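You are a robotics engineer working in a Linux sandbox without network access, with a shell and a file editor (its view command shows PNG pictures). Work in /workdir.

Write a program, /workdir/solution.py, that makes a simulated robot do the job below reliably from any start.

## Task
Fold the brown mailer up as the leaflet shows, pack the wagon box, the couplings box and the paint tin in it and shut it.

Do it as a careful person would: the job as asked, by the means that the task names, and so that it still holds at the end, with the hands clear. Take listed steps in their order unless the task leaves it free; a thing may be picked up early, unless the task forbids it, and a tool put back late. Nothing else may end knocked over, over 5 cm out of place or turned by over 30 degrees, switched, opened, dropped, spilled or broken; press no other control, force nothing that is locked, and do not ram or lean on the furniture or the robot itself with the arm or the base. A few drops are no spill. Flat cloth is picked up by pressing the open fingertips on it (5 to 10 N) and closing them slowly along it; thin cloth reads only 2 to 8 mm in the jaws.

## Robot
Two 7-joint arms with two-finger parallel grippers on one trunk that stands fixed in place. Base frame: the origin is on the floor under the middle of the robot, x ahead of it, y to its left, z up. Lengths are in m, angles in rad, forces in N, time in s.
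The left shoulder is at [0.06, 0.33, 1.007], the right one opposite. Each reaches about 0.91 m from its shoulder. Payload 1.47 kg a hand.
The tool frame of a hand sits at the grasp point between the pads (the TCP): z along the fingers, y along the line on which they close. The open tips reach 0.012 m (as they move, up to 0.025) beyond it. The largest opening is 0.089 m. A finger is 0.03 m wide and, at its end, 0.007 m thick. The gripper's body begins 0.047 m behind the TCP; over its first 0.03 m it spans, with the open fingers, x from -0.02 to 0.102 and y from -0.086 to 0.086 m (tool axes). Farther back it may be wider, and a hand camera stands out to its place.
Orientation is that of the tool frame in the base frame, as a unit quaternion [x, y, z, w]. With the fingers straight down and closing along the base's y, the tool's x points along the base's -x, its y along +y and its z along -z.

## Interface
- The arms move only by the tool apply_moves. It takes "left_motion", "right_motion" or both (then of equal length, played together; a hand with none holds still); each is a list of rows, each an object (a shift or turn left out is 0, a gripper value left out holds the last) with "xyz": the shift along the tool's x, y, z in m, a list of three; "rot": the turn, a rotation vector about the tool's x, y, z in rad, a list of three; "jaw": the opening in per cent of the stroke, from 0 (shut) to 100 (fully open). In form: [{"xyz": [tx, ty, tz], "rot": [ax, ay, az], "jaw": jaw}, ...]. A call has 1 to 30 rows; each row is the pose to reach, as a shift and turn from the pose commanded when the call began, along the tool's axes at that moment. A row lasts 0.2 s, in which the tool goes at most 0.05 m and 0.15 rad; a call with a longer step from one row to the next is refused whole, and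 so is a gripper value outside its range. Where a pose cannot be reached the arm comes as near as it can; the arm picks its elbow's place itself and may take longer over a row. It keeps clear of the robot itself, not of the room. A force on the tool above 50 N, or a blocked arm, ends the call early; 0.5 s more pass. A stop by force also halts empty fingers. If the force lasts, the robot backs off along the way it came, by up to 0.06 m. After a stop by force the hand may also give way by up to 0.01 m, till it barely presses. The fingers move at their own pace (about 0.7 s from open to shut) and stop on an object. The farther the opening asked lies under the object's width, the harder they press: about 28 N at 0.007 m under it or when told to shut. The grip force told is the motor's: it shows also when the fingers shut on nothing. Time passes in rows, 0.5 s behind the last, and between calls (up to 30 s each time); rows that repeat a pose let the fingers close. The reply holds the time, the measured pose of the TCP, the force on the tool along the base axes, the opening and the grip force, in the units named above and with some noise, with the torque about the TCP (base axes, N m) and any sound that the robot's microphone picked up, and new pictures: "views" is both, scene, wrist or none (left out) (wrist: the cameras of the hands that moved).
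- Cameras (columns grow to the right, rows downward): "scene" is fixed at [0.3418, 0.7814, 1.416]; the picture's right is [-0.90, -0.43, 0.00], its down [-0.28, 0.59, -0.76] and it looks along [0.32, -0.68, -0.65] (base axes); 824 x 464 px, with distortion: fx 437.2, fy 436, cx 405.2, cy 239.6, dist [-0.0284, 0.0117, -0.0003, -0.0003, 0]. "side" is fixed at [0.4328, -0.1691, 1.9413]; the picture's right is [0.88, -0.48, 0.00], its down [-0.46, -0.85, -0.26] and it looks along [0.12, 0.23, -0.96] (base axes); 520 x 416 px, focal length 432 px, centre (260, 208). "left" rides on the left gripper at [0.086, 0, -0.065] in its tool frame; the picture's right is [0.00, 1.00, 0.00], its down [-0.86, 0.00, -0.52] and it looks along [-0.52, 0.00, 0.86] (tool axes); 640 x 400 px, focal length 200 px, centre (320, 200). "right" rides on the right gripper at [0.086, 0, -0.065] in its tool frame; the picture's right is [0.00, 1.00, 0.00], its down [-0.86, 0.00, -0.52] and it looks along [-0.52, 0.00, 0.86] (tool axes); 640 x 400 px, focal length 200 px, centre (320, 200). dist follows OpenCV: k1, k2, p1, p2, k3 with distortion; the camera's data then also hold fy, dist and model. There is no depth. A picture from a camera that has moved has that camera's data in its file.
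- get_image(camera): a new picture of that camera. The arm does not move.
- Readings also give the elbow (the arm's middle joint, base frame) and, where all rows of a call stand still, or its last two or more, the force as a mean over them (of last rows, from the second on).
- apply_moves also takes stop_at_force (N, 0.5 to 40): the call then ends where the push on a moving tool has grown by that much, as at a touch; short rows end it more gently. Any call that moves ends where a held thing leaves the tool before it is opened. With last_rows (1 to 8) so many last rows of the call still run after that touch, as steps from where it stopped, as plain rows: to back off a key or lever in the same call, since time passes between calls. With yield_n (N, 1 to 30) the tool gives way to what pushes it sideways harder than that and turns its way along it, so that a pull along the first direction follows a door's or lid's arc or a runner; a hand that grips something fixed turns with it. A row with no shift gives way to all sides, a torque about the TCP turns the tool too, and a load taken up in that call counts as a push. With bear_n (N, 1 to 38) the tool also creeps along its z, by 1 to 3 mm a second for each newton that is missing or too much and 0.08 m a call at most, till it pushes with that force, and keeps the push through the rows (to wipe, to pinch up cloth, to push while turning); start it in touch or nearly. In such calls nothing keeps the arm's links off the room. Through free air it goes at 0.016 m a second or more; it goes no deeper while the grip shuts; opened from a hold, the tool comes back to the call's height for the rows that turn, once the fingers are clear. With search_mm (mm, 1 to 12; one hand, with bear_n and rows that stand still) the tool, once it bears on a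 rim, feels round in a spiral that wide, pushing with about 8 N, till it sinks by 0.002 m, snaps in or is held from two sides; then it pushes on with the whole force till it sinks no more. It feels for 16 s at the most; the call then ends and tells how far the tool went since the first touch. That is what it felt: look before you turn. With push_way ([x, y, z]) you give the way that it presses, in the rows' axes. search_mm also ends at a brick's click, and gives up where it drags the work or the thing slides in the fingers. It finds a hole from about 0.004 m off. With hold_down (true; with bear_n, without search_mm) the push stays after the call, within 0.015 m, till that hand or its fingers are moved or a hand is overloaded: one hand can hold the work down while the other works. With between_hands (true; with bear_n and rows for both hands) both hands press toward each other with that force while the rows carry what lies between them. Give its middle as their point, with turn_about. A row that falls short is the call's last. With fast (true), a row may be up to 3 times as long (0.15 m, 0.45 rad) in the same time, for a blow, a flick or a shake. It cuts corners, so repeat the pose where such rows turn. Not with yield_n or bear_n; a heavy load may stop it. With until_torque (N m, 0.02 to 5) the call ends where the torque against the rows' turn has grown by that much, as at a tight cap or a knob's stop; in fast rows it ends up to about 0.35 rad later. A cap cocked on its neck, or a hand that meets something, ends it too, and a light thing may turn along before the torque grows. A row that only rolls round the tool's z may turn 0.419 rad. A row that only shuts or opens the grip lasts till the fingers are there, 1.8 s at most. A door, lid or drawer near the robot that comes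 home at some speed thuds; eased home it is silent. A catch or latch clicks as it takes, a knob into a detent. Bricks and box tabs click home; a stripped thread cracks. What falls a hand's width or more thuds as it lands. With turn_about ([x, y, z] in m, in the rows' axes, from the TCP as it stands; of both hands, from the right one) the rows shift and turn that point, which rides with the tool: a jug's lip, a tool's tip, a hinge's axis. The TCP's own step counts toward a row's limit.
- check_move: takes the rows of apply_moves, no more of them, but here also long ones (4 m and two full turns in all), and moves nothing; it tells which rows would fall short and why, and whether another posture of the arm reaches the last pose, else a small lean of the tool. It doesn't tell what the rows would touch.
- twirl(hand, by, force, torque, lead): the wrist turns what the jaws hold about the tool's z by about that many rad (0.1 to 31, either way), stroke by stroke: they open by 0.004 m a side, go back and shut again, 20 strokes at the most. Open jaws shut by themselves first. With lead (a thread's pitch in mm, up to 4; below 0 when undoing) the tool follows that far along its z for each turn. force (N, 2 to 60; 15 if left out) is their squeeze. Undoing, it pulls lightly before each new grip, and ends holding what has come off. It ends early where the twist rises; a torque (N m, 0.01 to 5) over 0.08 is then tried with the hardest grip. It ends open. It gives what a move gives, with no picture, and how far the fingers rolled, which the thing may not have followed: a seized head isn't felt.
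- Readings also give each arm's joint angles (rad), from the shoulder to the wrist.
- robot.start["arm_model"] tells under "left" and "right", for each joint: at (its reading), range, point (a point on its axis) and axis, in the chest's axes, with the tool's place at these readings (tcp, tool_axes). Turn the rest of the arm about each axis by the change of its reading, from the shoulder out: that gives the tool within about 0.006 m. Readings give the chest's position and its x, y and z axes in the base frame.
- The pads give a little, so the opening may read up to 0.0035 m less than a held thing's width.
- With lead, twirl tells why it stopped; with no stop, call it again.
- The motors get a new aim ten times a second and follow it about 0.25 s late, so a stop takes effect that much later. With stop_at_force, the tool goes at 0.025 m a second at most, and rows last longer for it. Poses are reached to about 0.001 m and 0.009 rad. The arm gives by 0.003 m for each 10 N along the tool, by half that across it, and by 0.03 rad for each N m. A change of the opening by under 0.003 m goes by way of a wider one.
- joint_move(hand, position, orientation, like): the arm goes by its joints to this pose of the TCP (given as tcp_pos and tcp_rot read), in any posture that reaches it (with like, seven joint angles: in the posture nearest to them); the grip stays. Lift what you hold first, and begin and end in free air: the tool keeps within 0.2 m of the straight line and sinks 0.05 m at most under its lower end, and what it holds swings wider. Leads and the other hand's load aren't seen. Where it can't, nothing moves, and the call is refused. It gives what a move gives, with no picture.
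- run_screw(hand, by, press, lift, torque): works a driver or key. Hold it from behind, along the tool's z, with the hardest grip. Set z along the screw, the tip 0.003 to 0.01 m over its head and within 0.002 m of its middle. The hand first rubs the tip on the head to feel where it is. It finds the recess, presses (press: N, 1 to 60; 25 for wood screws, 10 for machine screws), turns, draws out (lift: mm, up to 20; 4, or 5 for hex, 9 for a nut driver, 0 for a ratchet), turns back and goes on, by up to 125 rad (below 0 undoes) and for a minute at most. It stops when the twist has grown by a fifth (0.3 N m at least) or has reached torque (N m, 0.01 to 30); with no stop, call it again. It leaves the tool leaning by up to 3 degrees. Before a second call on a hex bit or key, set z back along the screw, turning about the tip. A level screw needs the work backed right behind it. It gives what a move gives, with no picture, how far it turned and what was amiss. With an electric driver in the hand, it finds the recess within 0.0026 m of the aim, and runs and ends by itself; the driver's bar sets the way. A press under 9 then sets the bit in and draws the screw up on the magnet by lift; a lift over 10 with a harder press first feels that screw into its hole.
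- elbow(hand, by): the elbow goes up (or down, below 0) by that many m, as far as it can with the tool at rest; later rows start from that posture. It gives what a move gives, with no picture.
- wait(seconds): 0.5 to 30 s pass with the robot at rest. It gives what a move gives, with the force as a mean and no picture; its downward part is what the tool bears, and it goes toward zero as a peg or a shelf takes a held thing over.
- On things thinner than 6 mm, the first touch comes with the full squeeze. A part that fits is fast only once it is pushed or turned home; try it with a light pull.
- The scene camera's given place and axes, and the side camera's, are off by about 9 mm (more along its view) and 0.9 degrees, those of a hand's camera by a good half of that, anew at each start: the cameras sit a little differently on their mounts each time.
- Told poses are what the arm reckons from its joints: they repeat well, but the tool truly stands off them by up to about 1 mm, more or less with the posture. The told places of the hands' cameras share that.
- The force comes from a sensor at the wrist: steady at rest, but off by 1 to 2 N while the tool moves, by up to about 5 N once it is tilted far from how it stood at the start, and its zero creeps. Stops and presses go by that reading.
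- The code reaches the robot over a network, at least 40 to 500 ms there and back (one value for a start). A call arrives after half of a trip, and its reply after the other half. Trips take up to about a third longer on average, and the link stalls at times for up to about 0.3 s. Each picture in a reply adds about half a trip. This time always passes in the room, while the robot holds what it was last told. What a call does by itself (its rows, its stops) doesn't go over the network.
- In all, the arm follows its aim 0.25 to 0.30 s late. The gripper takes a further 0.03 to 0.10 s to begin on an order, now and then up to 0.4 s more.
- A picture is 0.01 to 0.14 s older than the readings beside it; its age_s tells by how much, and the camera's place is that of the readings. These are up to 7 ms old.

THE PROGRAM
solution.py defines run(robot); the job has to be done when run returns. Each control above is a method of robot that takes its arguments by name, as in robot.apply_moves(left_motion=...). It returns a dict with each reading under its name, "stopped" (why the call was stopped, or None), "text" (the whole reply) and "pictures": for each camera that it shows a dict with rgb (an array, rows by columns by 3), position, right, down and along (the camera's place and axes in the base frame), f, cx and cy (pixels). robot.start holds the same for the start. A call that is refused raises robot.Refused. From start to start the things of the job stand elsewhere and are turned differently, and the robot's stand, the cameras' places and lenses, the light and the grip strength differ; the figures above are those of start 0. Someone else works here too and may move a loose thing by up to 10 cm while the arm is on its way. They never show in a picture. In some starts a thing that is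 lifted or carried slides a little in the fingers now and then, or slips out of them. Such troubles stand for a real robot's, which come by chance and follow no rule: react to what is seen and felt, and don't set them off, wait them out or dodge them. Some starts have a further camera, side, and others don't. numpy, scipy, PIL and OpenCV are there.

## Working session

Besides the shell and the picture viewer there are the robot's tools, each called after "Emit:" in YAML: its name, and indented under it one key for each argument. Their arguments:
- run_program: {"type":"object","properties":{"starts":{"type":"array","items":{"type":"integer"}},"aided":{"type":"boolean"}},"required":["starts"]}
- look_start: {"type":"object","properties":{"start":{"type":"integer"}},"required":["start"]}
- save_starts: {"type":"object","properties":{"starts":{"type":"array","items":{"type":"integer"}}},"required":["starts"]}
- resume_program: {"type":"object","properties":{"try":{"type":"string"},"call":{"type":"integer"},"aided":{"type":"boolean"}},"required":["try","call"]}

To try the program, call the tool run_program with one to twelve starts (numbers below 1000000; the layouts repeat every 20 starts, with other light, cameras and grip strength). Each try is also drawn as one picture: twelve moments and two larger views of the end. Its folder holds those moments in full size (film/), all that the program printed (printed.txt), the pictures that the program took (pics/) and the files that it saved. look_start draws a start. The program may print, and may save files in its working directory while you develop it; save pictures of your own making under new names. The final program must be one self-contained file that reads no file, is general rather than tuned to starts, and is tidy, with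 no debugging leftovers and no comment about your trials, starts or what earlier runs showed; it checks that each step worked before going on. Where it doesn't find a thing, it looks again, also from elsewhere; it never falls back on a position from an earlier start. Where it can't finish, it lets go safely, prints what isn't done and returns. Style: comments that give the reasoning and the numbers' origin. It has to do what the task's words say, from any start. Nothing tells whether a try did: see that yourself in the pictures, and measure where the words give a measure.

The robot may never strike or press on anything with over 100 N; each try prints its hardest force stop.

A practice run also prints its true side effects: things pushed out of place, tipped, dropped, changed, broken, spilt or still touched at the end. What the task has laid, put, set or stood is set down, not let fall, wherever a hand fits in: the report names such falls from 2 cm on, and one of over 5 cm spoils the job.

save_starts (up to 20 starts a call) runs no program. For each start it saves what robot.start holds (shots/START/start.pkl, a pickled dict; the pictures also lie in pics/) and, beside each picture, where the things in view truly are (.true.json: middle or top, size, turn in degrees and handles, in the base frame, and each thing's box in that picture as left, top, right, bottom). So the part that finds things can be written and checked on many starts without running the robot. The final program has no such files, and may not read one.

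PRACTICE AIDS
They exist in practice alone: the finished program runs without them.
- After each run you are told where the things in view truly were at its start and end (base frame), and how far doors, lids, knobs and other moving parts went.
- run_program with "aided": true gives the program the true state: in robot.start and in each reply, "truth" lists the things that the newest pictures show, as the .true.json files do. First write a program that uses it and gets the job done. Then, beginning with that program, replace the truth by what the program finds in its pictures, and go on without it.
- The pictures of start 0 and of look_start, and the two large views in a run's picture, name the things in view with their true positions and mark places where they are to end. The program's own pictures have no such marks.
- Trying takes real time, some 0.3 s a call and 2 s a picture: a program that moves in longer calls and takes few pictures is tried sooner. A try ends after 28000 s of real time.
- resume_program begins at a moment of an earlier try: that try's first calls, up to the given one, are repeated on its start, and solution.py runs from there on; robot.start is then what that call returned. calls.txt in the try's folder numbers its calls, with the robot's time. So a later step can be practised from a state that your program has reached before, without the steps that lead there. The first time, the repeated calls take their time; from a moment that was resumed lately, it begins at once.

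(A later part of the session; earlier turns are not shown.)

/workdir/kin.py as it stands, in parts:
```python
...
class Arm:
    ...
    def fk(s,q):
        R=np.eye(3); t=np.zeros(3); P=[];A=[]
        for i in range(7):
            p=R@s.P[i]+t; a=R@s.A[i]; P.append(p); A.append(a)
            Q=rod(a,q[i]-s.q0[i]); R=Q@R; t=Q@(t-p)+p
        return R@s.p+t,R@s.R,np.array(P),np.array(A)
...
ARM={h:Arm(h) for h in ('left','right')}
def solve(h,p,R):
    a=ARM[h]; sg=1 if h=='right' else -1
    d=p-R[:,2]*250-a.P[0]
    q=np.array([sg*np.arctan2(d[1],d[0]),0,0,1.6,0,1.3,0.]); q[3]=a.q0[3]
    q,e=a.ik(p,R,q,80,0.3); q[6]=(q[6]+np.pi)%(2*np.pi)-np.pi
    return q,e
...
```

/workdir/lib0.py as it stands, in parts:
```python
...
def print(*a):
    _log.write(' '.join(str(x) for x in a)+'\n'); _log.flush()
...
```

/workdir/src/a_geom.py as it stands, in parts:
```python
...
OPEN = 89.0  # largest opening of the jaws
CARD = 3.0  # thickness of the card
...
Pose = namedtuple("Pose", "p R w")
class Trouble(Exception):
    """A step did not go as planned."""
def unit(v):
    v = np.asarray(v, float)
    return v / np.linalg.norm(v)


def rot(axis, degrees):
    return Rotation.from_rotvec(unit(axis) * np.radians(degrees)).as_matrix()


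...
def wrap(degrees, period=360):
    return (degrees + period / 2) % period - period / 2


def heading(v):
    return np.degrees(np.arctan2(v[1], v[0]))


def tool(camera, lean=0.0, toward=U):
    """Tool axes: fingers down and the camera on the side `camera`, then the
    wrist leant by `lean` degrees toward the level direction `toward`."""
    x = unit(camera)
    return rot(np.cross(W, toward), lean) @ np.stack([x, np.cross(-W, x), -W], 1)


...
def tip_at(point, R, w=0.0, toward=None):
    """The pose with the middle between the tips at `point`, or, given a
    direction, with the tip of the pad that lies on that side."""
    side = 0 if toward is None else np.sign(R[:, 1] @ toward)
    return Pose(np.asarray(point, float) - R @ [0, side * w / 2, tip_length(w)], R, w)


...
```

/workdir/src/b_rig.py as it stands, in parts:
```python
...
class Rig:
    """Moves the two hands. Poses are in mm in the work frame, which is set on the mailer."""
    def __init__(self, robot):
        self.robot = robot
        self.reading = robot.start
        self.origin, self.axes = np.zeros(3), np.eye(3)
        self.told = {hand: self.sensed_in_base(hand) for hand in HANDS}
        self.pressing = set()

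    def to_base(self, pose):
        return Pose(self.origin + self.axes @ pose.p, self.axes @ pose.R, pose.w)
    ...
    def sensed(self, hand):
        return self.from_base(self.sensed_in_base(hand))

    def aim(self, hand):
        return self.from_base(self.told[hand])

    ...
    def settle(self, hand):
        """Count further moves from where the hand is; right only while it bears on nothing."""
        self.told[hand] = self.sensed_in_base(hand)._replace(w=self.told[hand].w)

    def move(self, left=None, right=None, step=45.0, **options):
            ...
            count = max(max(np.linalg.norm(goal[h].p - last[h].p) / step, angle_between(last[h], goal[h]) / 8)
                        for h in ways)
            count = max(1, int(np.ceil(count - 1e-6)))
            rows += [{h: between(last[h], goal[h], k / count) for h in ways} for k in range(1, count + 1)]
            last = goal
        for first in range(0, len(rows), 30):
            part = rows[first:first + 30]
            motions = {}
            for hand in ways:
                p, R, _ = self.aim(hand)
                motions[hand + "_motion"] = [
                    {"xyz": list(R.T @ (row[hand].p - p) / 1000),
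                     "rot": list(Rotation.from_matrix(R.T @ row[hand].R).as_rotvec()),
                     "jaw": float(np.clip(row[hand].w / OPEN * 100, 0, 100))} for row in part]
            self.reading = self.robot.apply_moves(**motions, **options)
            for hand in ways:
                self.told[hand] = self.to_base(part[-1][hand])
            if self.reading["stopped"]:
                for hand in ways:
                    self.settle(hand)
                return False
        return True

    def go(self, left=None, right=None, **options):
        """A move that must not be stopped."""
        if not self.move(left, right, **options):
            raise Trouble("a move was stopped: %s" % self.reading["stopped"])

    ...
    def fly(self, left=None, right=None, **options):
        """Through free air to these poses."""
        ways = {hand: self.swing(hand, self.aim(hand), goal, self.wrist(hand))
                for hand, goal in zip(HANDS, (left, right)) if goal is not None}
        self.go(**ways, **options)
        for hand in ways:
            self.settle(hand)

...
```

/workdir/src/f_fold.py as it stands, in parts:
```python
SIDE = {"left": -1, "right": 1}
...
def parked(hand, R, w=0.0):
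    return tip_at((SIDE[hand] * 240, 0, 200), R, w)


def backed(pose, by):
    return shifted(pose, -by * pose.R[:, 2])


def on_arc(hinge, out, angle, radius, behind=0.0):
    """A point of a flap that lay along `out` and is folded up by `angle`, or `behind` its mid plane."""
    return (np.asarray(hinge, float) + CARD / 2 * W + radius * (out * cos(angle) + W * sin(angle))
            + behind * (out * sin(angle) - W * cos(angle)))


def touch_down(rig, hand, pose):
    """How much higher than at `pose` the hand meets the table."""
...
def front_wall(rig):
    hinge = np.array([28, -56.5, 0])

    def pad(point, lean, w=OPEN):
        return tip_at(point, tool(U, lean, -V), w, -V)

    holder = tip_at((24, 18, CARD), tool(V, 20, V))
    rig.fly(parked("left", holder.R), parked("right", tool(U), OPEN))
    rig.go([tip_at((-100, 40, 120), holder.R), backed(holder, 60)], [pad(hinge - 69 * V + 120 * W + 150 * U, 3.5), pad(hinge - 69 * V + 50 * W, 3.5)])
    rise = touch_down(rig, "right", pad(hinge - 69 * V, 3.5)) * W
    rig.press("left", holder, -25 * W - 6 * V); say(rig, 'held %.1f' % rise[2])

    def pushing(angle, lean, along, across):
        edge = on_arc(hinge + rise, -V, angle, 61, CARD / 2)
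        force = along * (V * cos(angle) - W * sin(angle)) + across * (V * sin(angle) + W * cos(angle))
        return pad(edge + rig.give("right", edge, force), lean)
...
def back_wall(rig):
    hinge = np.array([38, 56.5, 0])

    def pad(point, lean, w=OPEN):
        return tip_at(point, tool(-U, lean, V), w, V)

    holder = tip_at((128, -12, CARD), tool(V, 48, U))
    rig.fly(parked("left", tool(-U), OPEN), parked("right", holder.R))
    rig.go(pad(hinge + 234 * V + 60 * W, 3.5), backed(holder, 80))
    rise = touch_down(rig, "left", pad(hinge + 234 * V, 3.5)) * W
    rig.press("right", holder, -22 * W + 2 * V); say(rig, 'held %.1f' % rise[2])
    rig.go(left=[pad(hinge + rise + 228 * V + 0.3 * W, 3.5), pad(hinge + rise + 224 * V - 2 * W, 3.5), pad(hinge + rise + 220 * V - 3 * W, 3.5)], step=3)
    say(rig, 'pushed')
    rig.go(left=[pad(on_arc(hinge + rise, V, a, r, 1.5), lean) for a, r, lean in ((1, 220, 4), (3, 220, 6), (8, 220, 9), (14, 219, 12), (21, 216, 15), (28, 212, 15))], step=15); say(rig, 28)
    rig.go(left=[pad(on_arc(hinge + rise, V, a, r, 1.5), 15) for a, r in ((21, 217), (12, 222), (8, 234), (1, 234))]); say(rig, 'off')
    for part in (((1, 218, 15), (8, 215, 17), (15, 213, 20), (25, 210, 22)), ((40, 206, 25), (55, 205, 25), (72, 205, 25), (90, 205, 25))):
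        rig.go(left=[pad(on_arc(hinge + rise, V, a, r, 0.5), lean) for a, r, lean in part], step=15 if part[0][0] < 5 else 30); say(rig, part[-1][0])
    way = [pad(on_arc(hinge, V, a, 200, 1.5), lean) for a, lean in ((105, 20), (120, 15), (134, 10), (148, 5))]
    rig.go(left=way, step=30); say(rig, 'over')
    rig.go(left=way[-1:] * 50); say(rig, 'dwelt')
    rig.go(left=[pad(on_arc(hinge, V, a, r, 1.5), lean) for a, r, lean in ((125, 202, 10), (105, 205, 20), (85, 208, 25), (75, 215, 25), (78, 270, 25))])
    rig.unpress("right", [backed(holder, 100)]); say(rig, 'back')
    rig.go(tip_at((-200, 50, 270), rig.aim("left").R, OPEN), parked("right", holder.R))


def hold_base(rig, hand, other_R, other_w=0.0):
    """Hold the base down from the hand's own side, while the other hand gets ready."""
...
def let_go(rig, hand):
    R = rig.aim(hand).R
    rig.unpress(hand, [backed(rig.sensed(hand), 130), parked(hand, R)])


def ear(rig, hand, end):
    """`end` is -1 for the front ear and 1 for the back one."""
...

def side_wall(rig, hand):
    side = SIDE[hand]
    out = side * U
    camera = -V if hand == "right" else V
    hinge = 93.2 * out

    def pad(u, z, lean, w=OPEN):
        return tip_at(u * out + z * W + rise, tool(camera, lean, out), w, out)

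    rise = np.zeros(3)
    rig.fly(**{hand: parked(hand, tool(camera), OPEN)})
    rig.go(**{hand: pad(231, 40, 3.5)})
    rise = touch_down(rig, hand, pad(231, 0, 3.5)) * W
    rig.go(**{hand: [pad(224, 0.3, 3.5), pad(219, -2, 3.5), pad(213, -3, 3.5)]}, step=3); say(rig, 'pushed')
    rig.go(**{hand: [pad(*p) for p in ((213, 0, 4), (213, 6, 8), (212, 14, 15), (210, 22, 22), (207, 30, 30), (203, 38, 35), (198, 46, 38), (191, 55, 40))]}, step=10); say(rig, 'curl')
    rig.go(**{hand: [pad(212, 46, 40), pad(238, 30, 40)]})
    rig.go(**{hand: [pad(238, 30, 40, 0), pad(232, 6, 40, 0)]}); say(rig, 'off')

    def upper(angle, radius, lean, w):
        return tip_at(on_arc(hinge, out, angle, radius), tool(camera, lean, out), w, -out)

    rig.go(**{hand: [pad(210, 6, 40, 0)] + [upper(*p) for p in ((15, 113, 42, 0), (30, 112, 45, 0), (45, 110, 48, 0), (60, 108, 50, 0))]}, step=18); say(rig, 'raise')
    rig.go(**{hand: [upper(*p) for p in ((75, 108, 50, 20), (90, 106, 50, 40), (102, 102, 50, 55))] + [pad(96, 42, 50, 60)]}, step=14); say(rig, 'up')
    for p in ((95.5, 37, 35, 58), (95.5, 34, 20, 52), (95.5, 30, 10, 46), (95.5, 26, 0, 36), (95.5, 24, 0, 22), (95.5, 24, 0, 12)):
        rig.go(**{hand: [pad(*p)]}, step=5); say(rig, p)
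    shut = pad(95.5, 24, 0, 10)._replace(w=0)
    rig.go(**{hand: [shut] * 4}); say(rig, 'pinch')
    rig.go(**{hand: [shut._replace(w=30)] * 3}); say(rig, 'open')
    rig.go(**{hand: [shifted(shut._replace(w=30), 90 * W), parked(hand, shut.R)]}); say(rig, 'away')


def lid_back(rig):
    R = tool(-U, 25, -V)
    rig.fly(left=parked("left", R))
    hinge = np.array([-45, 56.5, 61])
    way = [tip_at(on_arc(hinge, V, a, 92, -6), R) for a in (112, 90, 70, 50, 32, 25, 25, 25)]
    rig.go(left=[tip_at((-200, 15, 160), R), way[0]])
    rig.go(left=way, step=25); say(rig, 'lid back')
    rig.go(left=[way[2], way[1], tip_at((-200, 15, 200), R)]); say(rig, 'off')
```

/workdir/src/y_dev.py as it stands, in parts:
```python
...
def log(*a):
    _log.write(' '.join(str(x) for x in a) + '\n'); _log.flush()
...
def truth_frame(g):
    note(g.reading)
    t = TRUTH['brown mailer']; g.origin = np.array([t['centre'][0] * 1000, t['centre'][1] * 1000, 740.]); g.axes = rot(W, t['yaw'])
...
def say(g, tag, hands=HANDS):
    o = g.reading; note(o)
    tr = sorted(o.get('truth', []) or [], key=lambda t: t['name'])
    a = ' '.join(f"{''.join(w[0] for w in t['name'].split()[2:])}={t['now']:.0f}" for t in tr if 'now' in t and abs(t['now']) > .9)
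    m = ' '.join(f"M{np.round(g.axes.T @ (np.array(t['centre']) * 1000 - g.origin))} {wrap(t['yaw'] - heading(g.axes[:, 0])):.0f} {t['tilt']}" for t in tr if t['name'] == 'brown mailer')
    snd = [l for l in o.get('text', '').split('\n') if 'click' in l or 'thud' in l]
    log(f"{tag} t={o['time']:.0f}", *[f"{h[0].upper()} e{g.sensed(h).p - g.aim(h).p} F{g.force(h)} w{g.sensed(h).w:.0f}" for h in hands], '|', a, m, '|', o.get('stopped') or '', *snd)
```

```bash
/workdir/lg
```

```text
runs/031_start7
held 0.9 t=66 L e[-0.9 -0.7 0 ] F[-0.2 -0.2 1.2] w89 R e[-3 0.5 9.9] F[-0.9 -1.4 23.1] w0 | fw=76 rwt=2 M[0 0 2] 0 0 | 
pushed t=68 L e[-2.7 4.7 2.4] F[-0.7 8.5 0.8] w89 R e[-3 0.3 9.9] F[-0.6 -1.9 23.5] w0 | fw=76 rwt=2 M[0 -1 2] 0 0 | 
28 t=71 L e[-2.7 4.5 3.1] F[-2.3 6.9 3.1] w89 R e[-3.1 0.1 9.9] F[1 -3.2 24.5] w0 | bw=8 fw=76 l=25 rwt=2 tf=8 M[-1 -2 2] 1 0 | 
off t=73 L e[-0.3 -0.9 -0.5] F[0 0 -0.5] w88 R e[-3 0.2 9.9] F[0.8 -2.9 23.9] w0 | fw=76 l=6 rwt=2 tf=1 M[-1 -2 2] 1 0 | 
25 t=76 L e[-0.4 -1.1 -0.2] F[0.1 1 -1.5] w89 R e[-3.1 0.3 9.9] F[0.7 -3.3 24.2] w0 | bw=12 fw=76 l=21 rwt=2 tf=3 M[-1 -3 2] 1 0 | 
90 t=79 L e[-1.2 -1 -0.3] F[0.8 1 -0.2] w89 R e[-3.2 0.3 9.9] F[0.4 -2.4 23.4] w0 | bw=73 fw=76 l=23 rwt=2 tf=4 M[-1 -3 2] 1 0 | 
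over t=81 L e[-1.2 -0.2 0.5] F[-0.4 0.5 0.8] w89 R e[-3.2 0.3 9.9] F[-0.1 -2.1 23.9] w0 | bw=133 fw=76 l=20 rwt=2 tf=3 M[-1 -3 2] 1 0 | 
dwelt t=93 L e[-1.3 -0.4 0.8] F[-0.2 0 0.9] w88 R e[-3.2 0.6 9.9] F[-0.2 -2 24.1] w0 | bw=134 fw=76 l=19 rwt=2 tf=3 M[-1 -3 2] 1 0 | 
back t=98 L e[-0.9 -0.4 -0.3] F[0 -0.2 -0.2] w88 R e[-0.4 -1.4 -0.4] F[-0.6 0.7 0.7] w0 | fw=76 l=10 rwt=1 tf=2 M[0 -3 2] 1 0 | 
END t=100 L e[-1.3 -0.8 -0.5] F[0.6 -0.1 0.1] w88 R e[-0.4 -1.3 0.4] F[0 0.6 0.3] w0 | l=10 rwt=1 tf=2 M[0 0 2] 0 0 | 
held t=110 L e[0.5 0.4 0.2] F[0.1 -0.3 0.2] w0 R e[-1.4 4.8 11.5] F[0.6 0.6 19.9] w0 | bw=78 fw=76 l=10 rwt=1 M[0 0 1] 0 0 | 
ear t=117 L e[0.8 0.1 0.4] F[0.1 -0.4 0.7] w0 R e[-1 4.7 11.5] F[0.9 -0.2 20.1] w0 | bw=72 fw=76 lbe=150 rwt=1 M[0 0 1] 0 0 | 
off t=121 L e[1.6 -0.1 -0.8] F[-0.2 -0.3 -0.1] w0 R e[-1 4.7 11.5] F[0.8 0.1 20.1] w0 | bw=72 fw=76 l=10 rwt=1 M[0 0 1] 0 0 | 
ear t=127 L e[-57.2 -15.1 0.4] F[-0.4 -1.3 0.7] w0 R e[-0.8 5.1 11.5] F[0.4 1 19.2] w0 | bw=72 fw=92 lbe=82 lfe=42 rwt=1 M[0 1 1] -1 0 | 
off t=130 L e[-57.7 -5 0.5] F[0.3 -0.1 0.1] w0 R e[-0.8 5.1 11.5] F[0.8 0.8 19.4] w0 | bw=72 fw=82 lbe=82 l=9 rwt=1 M[0 1 1] -1 0 | 
END t=134 L e[-55 -2.6 0.2] F[0.5 -0.1 0.1] w0 R e[0 -0.7 -1.3] F[-0.3 0.3 0.9] w0 | lfe=18 rwt=1 tf=1 M[0 0 1] 0 0 | 
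12:51:31
```

```bash
cd /workdir
cat > reach.py <<'EOF'
import sys; sys.path.insert(0,'/workdir')
import kin
exec(open('/workdir/src/a_geom.py').read())
np.set_printoptions(precision=1,suppress=True,linewidth=200)
def ik(h,pose,place):
    A=rot(W,place[2]); p=A@pose.p+[place[0],place[1],740]; R=A@pose.R
    q,e=kin.solve(h,p,R); P=kin.ARM[h].fk(q)[2]
    return q,e,P
def show(tag,h,pose,places):
    s=f'{tag:12s}'
    for pl in places:
        q,e,P=ik(h,pose,pl); d=np.linalg.norm(P[5]-P[1])
        s+=f' | d{d:3.0f} j2{q[1]:4.1f} j4{q[3]:4.1f} j5{q[4]:4.1f} j6{q[5]:4.1f} j7{q[6]:4.1f}'+(f' MISS{e:.0f}' if e>1 else '')
    print(s)
if __name__=='__main__':
    places=[(358,178,-74),(420,220,-90),(470,200,-90)]
    t=unit([-1,-.27,0]); R=tool(-np.cross(W,t),50,t)
    for u,v in ((124,92),(125,58),(115,40),(95,20),(60,29)): show(f'lfe {u}','left',tip_at((-u,-v,25),R),places)
    show('lfe app','left',tip_at((-190,-95,85),tool(V,50,-U)),places)
    show('lfe str','left',tip_at((-124,-92,28),tool(V,50,-U)),places)
    show('lbe','left',tip_at((-124,92,28),tool(V,50,-U)),places)
    show('rbe','right',tip_at((60,29,25),tool(V,50,U)),places)
    show('rbe','right',tip_at((124,92,25),tool(V,50,U)),places)
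    show('l side','left',tip_at((-232,0,6),tool(V,40,-U)),places)
    show('r side','right',tip_at((232,0,6),tool(-V,40,U)),places)
    show('r pinch','right',tip_at((90,0,24),tool(-V)),places)
    show('r hold','right',tip_at((45,0,3),tool(U,20,U)),places)
    show('tuck','left',tip_at((38,290,0),tool(-U,15,V),89,V),places)
    show('tuck25','left',tip_at((38,247,90),tool(-U,22,V),89,V),places)
    show('tuck148','left',tip_at((38,-113,107),tool(-U,5,V),89,V),places)
    show('front','right',tip_at((28,-128,3),tool(U,40,-V),89,-V),places)
    show('pack','right',tip_at((0,0,10),tool(-V),50),places)
    show('pack hi','right',tip_at((0,0,130),tool(-V),50),places)
EOF
python3 reach.py; grep -i -m3 -E "short|reach" runs/031_start7/printed.txt runs/031_start7/calls.txt
```

```text
lfe 124      | d134 j2-0.7 j4 3.2 j5 1.0 j6 1.1 j7-1.1 MISS153 | d260 j2 0.1 j4 2.7 j5 1.0 j6 1.0 j7-1.2 | d286 j2 0.2 j4 2.6 j5 1.1 j6 1.0 j7-1.2
lfe 125      | d134 j2-0.3 j4 3.2 j5 1.2 j6 0.9 j7-1.2 MISS16 | d285 j2 0.1 j4 2.6 j5 1.0 j6 1.0 j7-1.2 | d314 j2 0.2 j4 2.5 j5 1.1 j6 1.0 j7-1.1
lfe 115      | d143 j2-0.3 j4 3.1 j5 1.3 j6 0.9 j7-1.2 | d293 j2 0.2 j4 2.6 j5 1.0 j6 1.0 j7-1.2 | d324 j2 0.2 j4 2.5 j5 1.1 j6 1.0 j7-1.1
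lfe 95       | d159 j2-0.2 j4 3.1 j5 1.5 j6 0.8 j7-1.2 | d299 j2 0.2 j4 2.6 j5 1.1 j6 1.0 j7-1.1 | d333 j2 0.3 j4 2.5 j5 1.2 j6 1.0 j7-1.1
lfe 60       | d151 j2-0.2 j4 3.1 j5 1.7 j6 0.8 j7-1.2 | d278 j2 0.1 j4 2.7 j5 1.2 j6 1.0 j7-1.2 | d315 j2 0.2 j4 2.5 j5 1.3 j6 0.9 j7-1.1
lfe app      | d178 j2-0.5 j4 3.0 j5 0.6 j6 1.3 j7-1.1 | d341 j2 0.1 j4 2.4 j5 0.6 j6 1.3 j7-1.2 | d361 j2 0.2 j4 2.4 j5 0.7 j6 1.3 j7-1.1
lfe str      | d141 j2-0.3 j4 3.1 j5 1.0 j6 1.0 j7-1.2 | d300 j2 0.2 j4 2.6 j5 0.8 j6 1.1 j7-1.2 | d328 j2 0.2 j4 2.5 j5 0.8 j6 1.1 j7-1.2
lbe          | d309 j2 0.2 j4 2.6 j5 1.1 j6 1.0 j7-1.1 | d448 j2 0.5 j4 2.0 j5 0.8 j6 1.2 j7-1.0 | d484 j2 0.6 j4 1.9 j5 0.9 j6 1.2 j7-0.9
rbe          | d440 j2 0.5 j4 2.1 j5 1.4 j6 0.8 j7-0.8 | d461 j2 0.6 j4 2.0 j5 1.7 j6 0.6 j7-0.8 | d482 j2 0.6 j4 1.9 j5 1.6 j6 0.6 j7-0.7
rbe          | d476 j2 0.6 j4 1.9 j5 1.2 j6 0.9 j7-0.8 | d470 j2 0.6 j4 1.9 j5 1.5 j6 0.7 j7-0.7 | d498 j2 0.7 j4 1.8 j5 1.4 j6 0.7 j7-0.7
l side       | d250 j2 0.0 j4 2.8 j5 0.8 j6 0.9 j7-1.2 | d407 j2 0.4 j4 2.2 j5 0.6 j6 1.1 j7-1.1 | d434 j2 0.5 j4 2.1 j5 0.6 j6 1.1 j7-1.0
r side       | d380 j2 0.4 j4 2.3 j5 1.2 j6 0.8 j7 2.3 | d362 j2 0.3 j4 2.4 j5 1.5 j6 0.6 j7 2.3 | d393 j2 0.4 j4 2.3 j5 1.4 j6 0.6 j7 2.4
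r pinch      | d456 j2 0.5 j4 2.0 j5-0.1 j6 0.7 j7-2.5 | d509 j2 0.6 j4 1.7 j5-0.1 j6 0.8 j7-2.2 | d526 j2 0.7 j4 1.7 j5-0.1 j6 0.8 j7-2.3
r hold       | d440 j2 0.5 j4 2.1 j5 0.7 j6 0.5 j7 1.6 | d483 j2 0.6 j4 1.9 j5 0.6 j6 0.4 j7 1.9 | d501 j2 0.7 j4 1.8 j5 0.6 j6 0.5 j7 1.9
tuck         | d545 j2 0.7 j4 1.5 j5 0.2 j6 1.1 j7 1.9 | d617 j2 1.0 j4 1.0 j5 0.1 j6 1.3 j7 1.7 | d643 j2 1.5 j4 0.1 j5 0.0 j6 1.7 j7 1.8 MISS28
tuck25       | d548 j2 0.6 j4 1.5 j5 0.2 j6 1.4 j7 1.9 | d618 j2 0.9 j4 1.0 j5 0.1 j6 1.6 j7 1.8 | d648 j2 1.3 j4 0.3 j5 0.1 j6 1.9 j7 1.8 MISS22
tuck148      | d237 j2-0.5 j4 2.8 j5 0.2 j6 0.9 j7 2.6 | d222 j2-0.6 j4 2.9 j5 0.1 j6 0.9 j7 2.1 | d269 j2-0.4 j4 2.7 j5 0.1 j6 0.9 j7 2.1
front        | d381 j2 0.3 j4 2.3 j5-1.5 j6 0.6 j7-2.4 | d476 j2 0.6 j4 1.9 j5-1.0 j6 0.7 j7-2.6 | d472 j2 0.6 j4 1.9 j5-1.1 j6 0.7 j7-2.6
pack         | d513 j2 0.6 j4 1.7 j5-0.1 j6 0.8 j7-2.3 | d582 j2 0.9 j4 1.3 j5-0.1 j6 1.0 j7-2.1 | d594 j2 0.9 j4 1.2 j5-0.1 j6 1.0 j7-2.2
pack hi      | d530 j2 0.5 j4 1.6 j5-0.0 j6 1.0 j7-2.4 | d596 j2 0.7 j4 1.2 j5-0.0 j6 1.2 j7-2.1 | d609 j2 0.8 j4 1.1 j5-0.1 j6 1.2 j7-2.2
```

```bash
cd /workdir/src
python3 - <<'EOF'
s=open('b_rig.py').read()
s=s.replace('''                for hand in ways:
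                    self.settle(hand)
                return False
''','''                for hand in ways:
                    self.settle(hand)
                self.problem = self.reading["stopped"]
                return False
            for hand in ways:
                # No push asked for here bends the arm this far.
                if np.linalg.norm(self.sensed(hand).p - self.aim(hand).p) > (26 if hand in self.pressing else 15):
                    self.settle(hand)
                    self.problem = "the %s hand fell short" % hand
                    log(self.reading["text"][:400])
                    return False
''')
s=s.replace('''raise Trouble("a move was stopped: %s" % self.reading["stopped"])''','''raise Trouble(self.problem)''')
s=s.replace('''        self.pressing = set()
''','''        self.pressing = set()
        self.problem = None
''')
open('b_rig.py','w').write(s)
s=open('f_fold.py').read()
s=s.replace("tool(U, lean, -V), w, -V)","tool(-U, lean, -V), w, -V)").replace('parked("right", tool(U), OPEN))','parked("right", tool(-U), OPEN))')
s=s.replace("tool(-U, lean, V), w, V)","tool(U, lean, V), w, V)").replace('parked("left", tool(-U), OPEN), parked("right", holder.R))','parked("left", tool(U), OPEN), parked("right", holder.R))')
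i=s.index('def side_wall'); j=s.index('def lid_back')
s=s[:i]+'''def side_wall(rig, hand):
    out = SIDE[hand] * U
    hinge = 93.2 * out

    def axes(lean, tilt=0):
        return rot(np.cross(W, out), lean) @ tool(V, tilt, -V)

    def pad(u, z, lean, w=OPEN, tilt=0):
        return tip_at(u * out + z * W + rise - tilt / 2.5 * V, axes(lean, tilt), w, out)

    rise = np.zeros(3)
    rig.go(**{hand: pad(231, 40, 3.5)})
    rise = touch_down(rig, hand, pad(231, 0, 3.5)) * W
    rig.go(**{hand: [pad(224, 0.3, 3.5), pad(219, -2, 3.5), pad(213, -3, 3.5)]}, step=3); say(rig, 'pushed')
    rig.go(**{hand: [pad(*p) for p in ((213, 0, 4), (213, 6, 8), (212, 14, 15), (210, 22, 22), (207, 30, 30), (203, 38, 35), (198, 46, 38), (191, 55, 40))]}, step=10); say(rig, 'curl')
    rig.go(**{hand: [pad(212, 46, 40), pad(238, 30, 40)]})
    rig.go(**{hand: [pad(238, 30, 40, 0), pad(232, 6, 40, 0)]}); say(rig, 'off')

    def upper(angle, radius, lean, w):
        return tip_at(on_arc(hinge, out, angle, radius), axes(lean), w, -out)

    rig.go(**{hand: [pad(210, 6, 40, 0)] + [upper(*p) for p in ((15, 113, 42, 0), (30, 112, 45, 0), (45, 110, 48, 0), (60, 108, 50, 0))]}, step=18); say(rig, 'raise')
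    rig.go(**{hand: [upper(*p) for p in ((75, 108, 50, 20), (90, 106, 50, 40), (102, 102, 50, 55))] + [pad(96, 42, 50, 60, 10)]}, step=14); say(rig, 'up')
    for p in ((95.5, 37, 35, 58, 20), (95.5, 34, 20, 52, 20), (95.5, 30, 10, 46, 20), (95.5, 26, 0, 36, 20), (95.5, 24, 0, 22, 20), (95.5, 24, 0, 12, 20)):
        rig.go(**{hand: [pad(*p)]}, step=5); say(rig, p)
    shut = pad(95.5, 24, 0, 10, 20)._replace(w=0)
    rig.go(**{hand: [shut] * 4}); say(rig, 'pinch')
    rig.go(**{hand: [shut._replace(w=30)] * 3}); say(rig, 'open')
    rig.go(**{hand: [backed(shut._replace(w=30), 90), parked(hand, shut.R)]}); say(rig, 'away')


def shift_blank(rig, x, y, yaw):
    """Slide the blank by its front wall till its middle is at x, y in the base frame."""
    grip = tip_at(on_arc((35, -56.5, 0), -V, 76, 24), tool(-U, 14, -V), CARD)
    rig.fly(right=parked("right", grip.R, 45))
    rig.go(right=[backed(grip._replace(w=45), 90), grip._replace(w=45)])
    rig.go(right=[grip._replace(w=0)] * 2); say(rig, 'grip')
    shift = rig.axes.T @ (np.array([x, y, rig.origin[2]]) - rig.origin)
    turn = wrap(yaw - heading(rig.axes[:, 0]))
    way = [Pose(rot(W, turn * t) @ grip.p + shift * t, rot(W, turn * t) @ grip.R, 0) for t in (0.25, 0.5, 0.75, 1)]
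    rig.go(right=way, step=25)
    rig.origin, rig.axes = rig.origin + rig.axes @ shift, rot(W, yaw)
    rig.go(right=[grip._replace(w=40)] * 3); say(rig, 'moved')
    rig.go(right=[backed(grip._replace(w=40), 90), parked("right", grip.R)])


'''+s[j:]
open('f_fold.py','w').write(s)
EOF
cat > ../exp.py <<'EOF'
def run(g):
    g=Rig(g); truth_frame(g)
    shift_blank(g,420,220,-90); truth_frame(g); say(g,'END')
    hold_base(g,'right',tool(V,50,-U)); truth_frame(g); say(g,'held')
    ear(g,'left',1); ear(g,'left',-1); g.go(left=parked('left',g.aim('left').R)); let_go(g,'right'); truth_frame(g); say(g,'END')
    hold_base(g,'left',tool(V,50,U)); truth_frame(g); say(g,'held')
    ear(g,'right',1); ear(g,'right',-1); g.go(right=parked('right',g.aim('right').R)); let_go(g,'left'); truth_frame(g); say(g,'END')
    hold_base(g,'left',tool(V),OPEN); truth_frame(g)
    side_wall(g,'right'); let_go(g,'left'); truth_frame(g); say(g,'END')
EOF
../mk; grep -n -E " (99|100|101)\.[0-9] s" ../runs/031_start7/calls.txt; head -3 ../runs/031_start7/calls.txt
```

```text
built
12:53:56
37:37 99.7 s apply_moves
1 7.3 s apply_moves
2 8.8 s apply_moves
3 11.3 s apply_moves
```

Emit:
resume_program:
  try: "runs/031_start7"
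  call: 37
  aided: true

```text
start 7: the program crashed; ended at 209 s after 43 calls; force stops 1, the hardest at 50 N; side effects: mailer is still touched; picture: runs/032_start7/film.png
truly, at the start (base frame, m): brown mailer middle [0.361, 0.179, 0.741], turned -74.0 degrees; wagon box middle [0.565, -0.185, 0.761], turned 157.0 degrees; brown mailer inside top [0.365, 0.18, 0.743], turned -74.0 degrees; couplings box middle [0.592, -0.109, 0.756], turned 146.0 degrees; paint tin middle [0.643, -0.051, 0.761], turned 153.0 degrees; brown mailer back wall middle [0.445, 0.203, 0.741], turned to -0.0 degrees (shut 90.0, open 0.0); brown mailer left back ear middle [0.412, 0.313, 0.741], turned to 0.0 degrees (shut 90.0, open 0.0); brown mailer lid middle [0.527, 0.226, 0.741], turned to -0.0 degrees (shut 90.0, open 0.0); brown mailer left outer wall middle [0.327, 0.298, 0.741], turned to -0.0 degrees (shut 90.0, open 0.0); brown mailer right back ear middle [0.475, 0.092, 0.741], turned to 0.0 degrees (shut 90.0, open 0.0); brown mailer right inner wall middle [0.413, -0.005, 0.741], turned to 0.0 degrees (shut 90.0, open 0.0); brown mailer front wall middle [0.278, 0.155, 0.741], turned to 0.0 degrees (shut 90.0, open 0.0); brown mailer left lid wing middle [0.499, 0.327, 0.741], turned to 0.0 degrees (shut 90.0, open 0.0); brown mailer right outer wall middle [0.395, 0.059, 0.741], turned to -0.0 degrees (shut 90.0, open 0.0); goods board middle [0.599, -0.118, 0.743], turned 153.0 degrees; brown mailer left wall top middle [0.318, 0.331, 0.741], turned to 0.0 degrees (shut 90.0, open 0.0)
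truly, at the end (base frame, m): brown mailer middle [0.423, 0.225, 0.741], turned -90.0 degrees; wagon box middle [0.565, -0.185, 0.761], turned 157.0 degrees; brown mailer inside top [0.427, 0.225, 0.743], turned -90.0 degrees; couplings box middle [0.592, -0.109, 0.756], turned 146.0 degrees; paint tin middle [0.643, -0.051, 0.761], turned 153.0 degrees; brown mailer left front ear middle [0.384, 0.318, 0.776], turned to 84.7 degrees (shut 90.0, open 0.0); brown mailer left back ear middle [0.466, 0.318, 0.777], turned to 81.2 degrees (shut 90.0, open 0.0); brown mailer right inner wall middle [0.421, 0.034, 0.743], turned to 0.5 degrees (shut 90.0, open 0.0); brown mailer front wall middle [0.359, 0.226, 0.771], turned to 75.7 degrees (shut 90.0, open 0.0); brown mailer back wall middle [0.489, 0.225, 0.77], turned to 70.9 degrees (shut 90.0, open 0.0); brown mailer left outer wall middle [0.424, 0.349, 0.742], turned to 0.0 degrees (shut 90.0, open 0.0); brown mailer right wall top middle [0.421, 0.067, 0.742], turned to 0.8 degrees (shut 90.0, open 0.0); brown mailer left wall top middle [0.424, 0.383, 0.742], turned to -0.0 degrees (shut 90.0, open 0.0); brown mailer lid middle [0.508, 0.224, 0.853], turned to 9.4 degrees (shut 90.0, open 0.0); brown mailer left lid wing middle [0.509, 0.329, 0.854], turned to -0.0 degrees (shut 90.0, open 0.0); brown mailer right outer wall middle [0.422, 0.101, 0.742], turned to 0.6 degrees (shut 90.0, open 0.0)
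truly, parts that move: brown mailer back wall turns from 90 (shut) to 0 (open) degrees: -0 at the start, -0 to 133.8 on the way, 70.9 at the end; brown mailer left back ear turns from 90 (shut) to 0 (open) degrees: 0 at the start, 0 to 148.9 on the way, 81.2 at the end; brown mailer lid turns from 90 (shut) to 0 (open) degrees: -0 at the start, -0 to 24.6 on the way, 9.4 at the end; brown mailer left outer wall turns from 90 (shut) to 0 (open) degrees: -0 at the start, -0 to 0.3 on the way, 0 at the end; brown mailer right back ear turns from 90 (shut) to 0 (open) degrees: 0 at the start, 0 to 148.6 on the way, 80.9 at the end; brown mailer right inner wall turns from 90 (shut) to 0 (open) degrees: 0 at the start, 0 to 0.5 on the way, 0.5 at the end; brown mailer front wall turns from 90 (shut) to 0 (open) degrees: 0 at the start, 0 to 76.3 on the way, 75.7 at the end; brown mailer left lid wing turns from 90 (shut) to 0 (open) degrees: 0 at the start, 0 to 0 on the way, -0 at the end
Traceback (most recent call last):
  File "solution.py", line 418, in run
    side_wall(g,'right'); let_go(g,'left'); truth_frame(g); say(g,'END')
    ~~~~~~~~~^^^^^^^^^^^
  File "solution.py", line 350, in side_wall
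    rig.go(**{hand: [pad(238, 30, 40, 0), pad(232, 6, 40, 0)]}); say(rig, 'off')
    ~~~~~~^^^^^^^^^^^^^^^^^^^^^^^^^^^^^^^^^^^^^^^^^^^^^^^^^^^^^
  File "solution.py", line 166, in go
    raise Trouble(self.problem)
<run_path>.Trouble: stopped in row 3 (right hand): the force on the tool passed its limit at 50 N (the readings are from after the stop); the commanded pose is now the measured one
```

```bash
/workdir/lg
```

```text
runs/032_start7
grip t=108 L e[0.2 0.1 0.1] F[0.1 0 -0.3] w88 R e[0.5 0.5 -0.1] F[0 -0.1 0.1] w3 | bw=77 fw=75 l=10 rwt=1 M[0 3 2] 0 0 | 
moved t=112 L e[0.2 0.2 0.1] F[0.1 0 -0.4] w88 R e[1.1 0.3 -0.4] F[0.4 0 0.1] w40 | bw=76 fw=76 l=10 rwt=1 M[-1 3 1] 0 0 | 
END t=114 L e[0.1 0.3 0 ] F[0.1 0 -0.1] w88 R e[0.6 0.2 -0.4] F[-0.1 -0.4 0.1] w0 | l=10 rwt=1 tf=2 M[0 0 1] 0 0 | 
held t=125 L e[0 -0.2 0.1] F[0.2 -0.3 0.1] w0 R e[-3.6 2.4 13.2] F[-2.1 0.5 17.6] w0 | bw=76 fw=76 l=10 rwt=1 M[0 0 1] 0 0 | 
ear t=132 L e[-0.8 -1.4 0 ] F[0.1 -0.5 0.3] w0 R e[-3.5 2.4 13.2] F[-1.8 -0.2 19.2] w0 | bw=73 fw=76 lbe=149 rwt=1 M[0 0 1] 0 0 | 
off t=135 L e[0.2 0.3 -0.7] F[0.1 -0.3 0.1] w0 R e[-3.5 2.4 13.2] F[-1.3 -0.4 19.5] w0 | bw=73 fw=76 l=10 rwt=1 M[0 0 1] 0 0 | 
ear t=142 L e[-0.9 -1.1 -0.7] F[0.2 0.6 0.8] w0 R e[-3.4 2.5 13.2] F[-1.5 -0.2 19.6] w0 | bw=73 fw=74 lbe=81 lfe=155 rwt=1 M[0 0 1] 0 0 | 
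off t=145 L e[-0.6 0.2 -0.1] F[0 0.5 -0.2] w0 R e[-3.4 2.5 13.2] F[-1.3 -0.3 19.9] w0 | bw=73 fw=74 lfe=85 l=10 rwt=1 M[0 0 1] 0 0 | 
END t=149 L e[0 0.3 -0.4] F[0.4 0.2 0 ] w0 R e[0.1 -1.6 -0.8] F[-0.1 0.5 0.4] w0 | lbe=81 lfe=85 rwt=1 M[0 0 1] 0 0 | 
held t=160 L e[-3.4 4.3 8.5] F[-3.3 -2.6 20.6] w0 R e[0.4 -0.2 0.2] F[-0.7 0.6 0.6] w0 | bw=73 fw=74 lbe=81 lfe=85 l=10 M[0 0 1] 0 0 | 
ear t=168 L e[-3.3 4.4 8.5] F[-2.9 -2.4 20.9] w0 R e[0.8 -2 -1.1] F[-0.3 -0.2 1.1] w0 | bw=71 fw=74 lbe=81 lfe=85 rbe=149 rwt=1 M[0 0 1] 0 0 | 
off t=170 L e[-3.2 4.5 8.5] F[-2.5 -2.4 20.8] w0 R e[1.1 -0.3 -0.5] F[-0.6 0.6 0.3] w0 | bw=71 fw=74 lbe=81 lfe=85 l=10 rwt=1 M[0 0 1] 0 0 | 
ear t=178 L e[-3.1 4.5 8.5] F[-1.9 -1.3 20 ] w0 R e[1 -1.2 0 ] F[-0.2 1.1 1 ] w0 | bw=71 fw=76 lbe=81 lfe=85 rbe=81 rfe=150 rwt=1 M[0 0 1] 0 0 | 
off t=180 L e[-3.1 4.5 8.5] F[-2 -1.6 20.4] w0 R e[0.7 -1.1 -0.8] F[-0.6 0.5 0.6] w0 | bw=71 fw=76 lbe=81 lfe=85 l=10 rfe=82 rwt=1 M[0 0 1] 0 0 | 
END t=185 L e[0.8 -1.3 0.5] F[-0.1 -0.1 -0.1] w0 R e[0.4 0.2 -0.5] F[-0.6 0.4 0.6] w0 | lbe=81 lfe=85 rbe=81 rfe=82 rwt=1 M[0 0 1] 0 0 | 
pushed t=202 L e[0.1 0.1 0 ] F[-0.7 -0.4 1.1] w0 R e[2.9 1.4 2.5] F[6.5 -1.1 8.4] w89 | bw=71 fw=76 lbe=81 lfe=85 rbe=81 rfe=82 M[-2 0 1] 0 0 | 
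curl t=205 L e[0.2 0.2 0 ] F[-0.1 -0.1 1.8] w0 R e[0 0.1 -0.5] F[-0.3 0.5 0.5] w89 | bw=71 fw=76 lbe=81 lfe=85 rbe=81 rfe=82 M[-6 0 1] 0 0 | 
12:59:41
```

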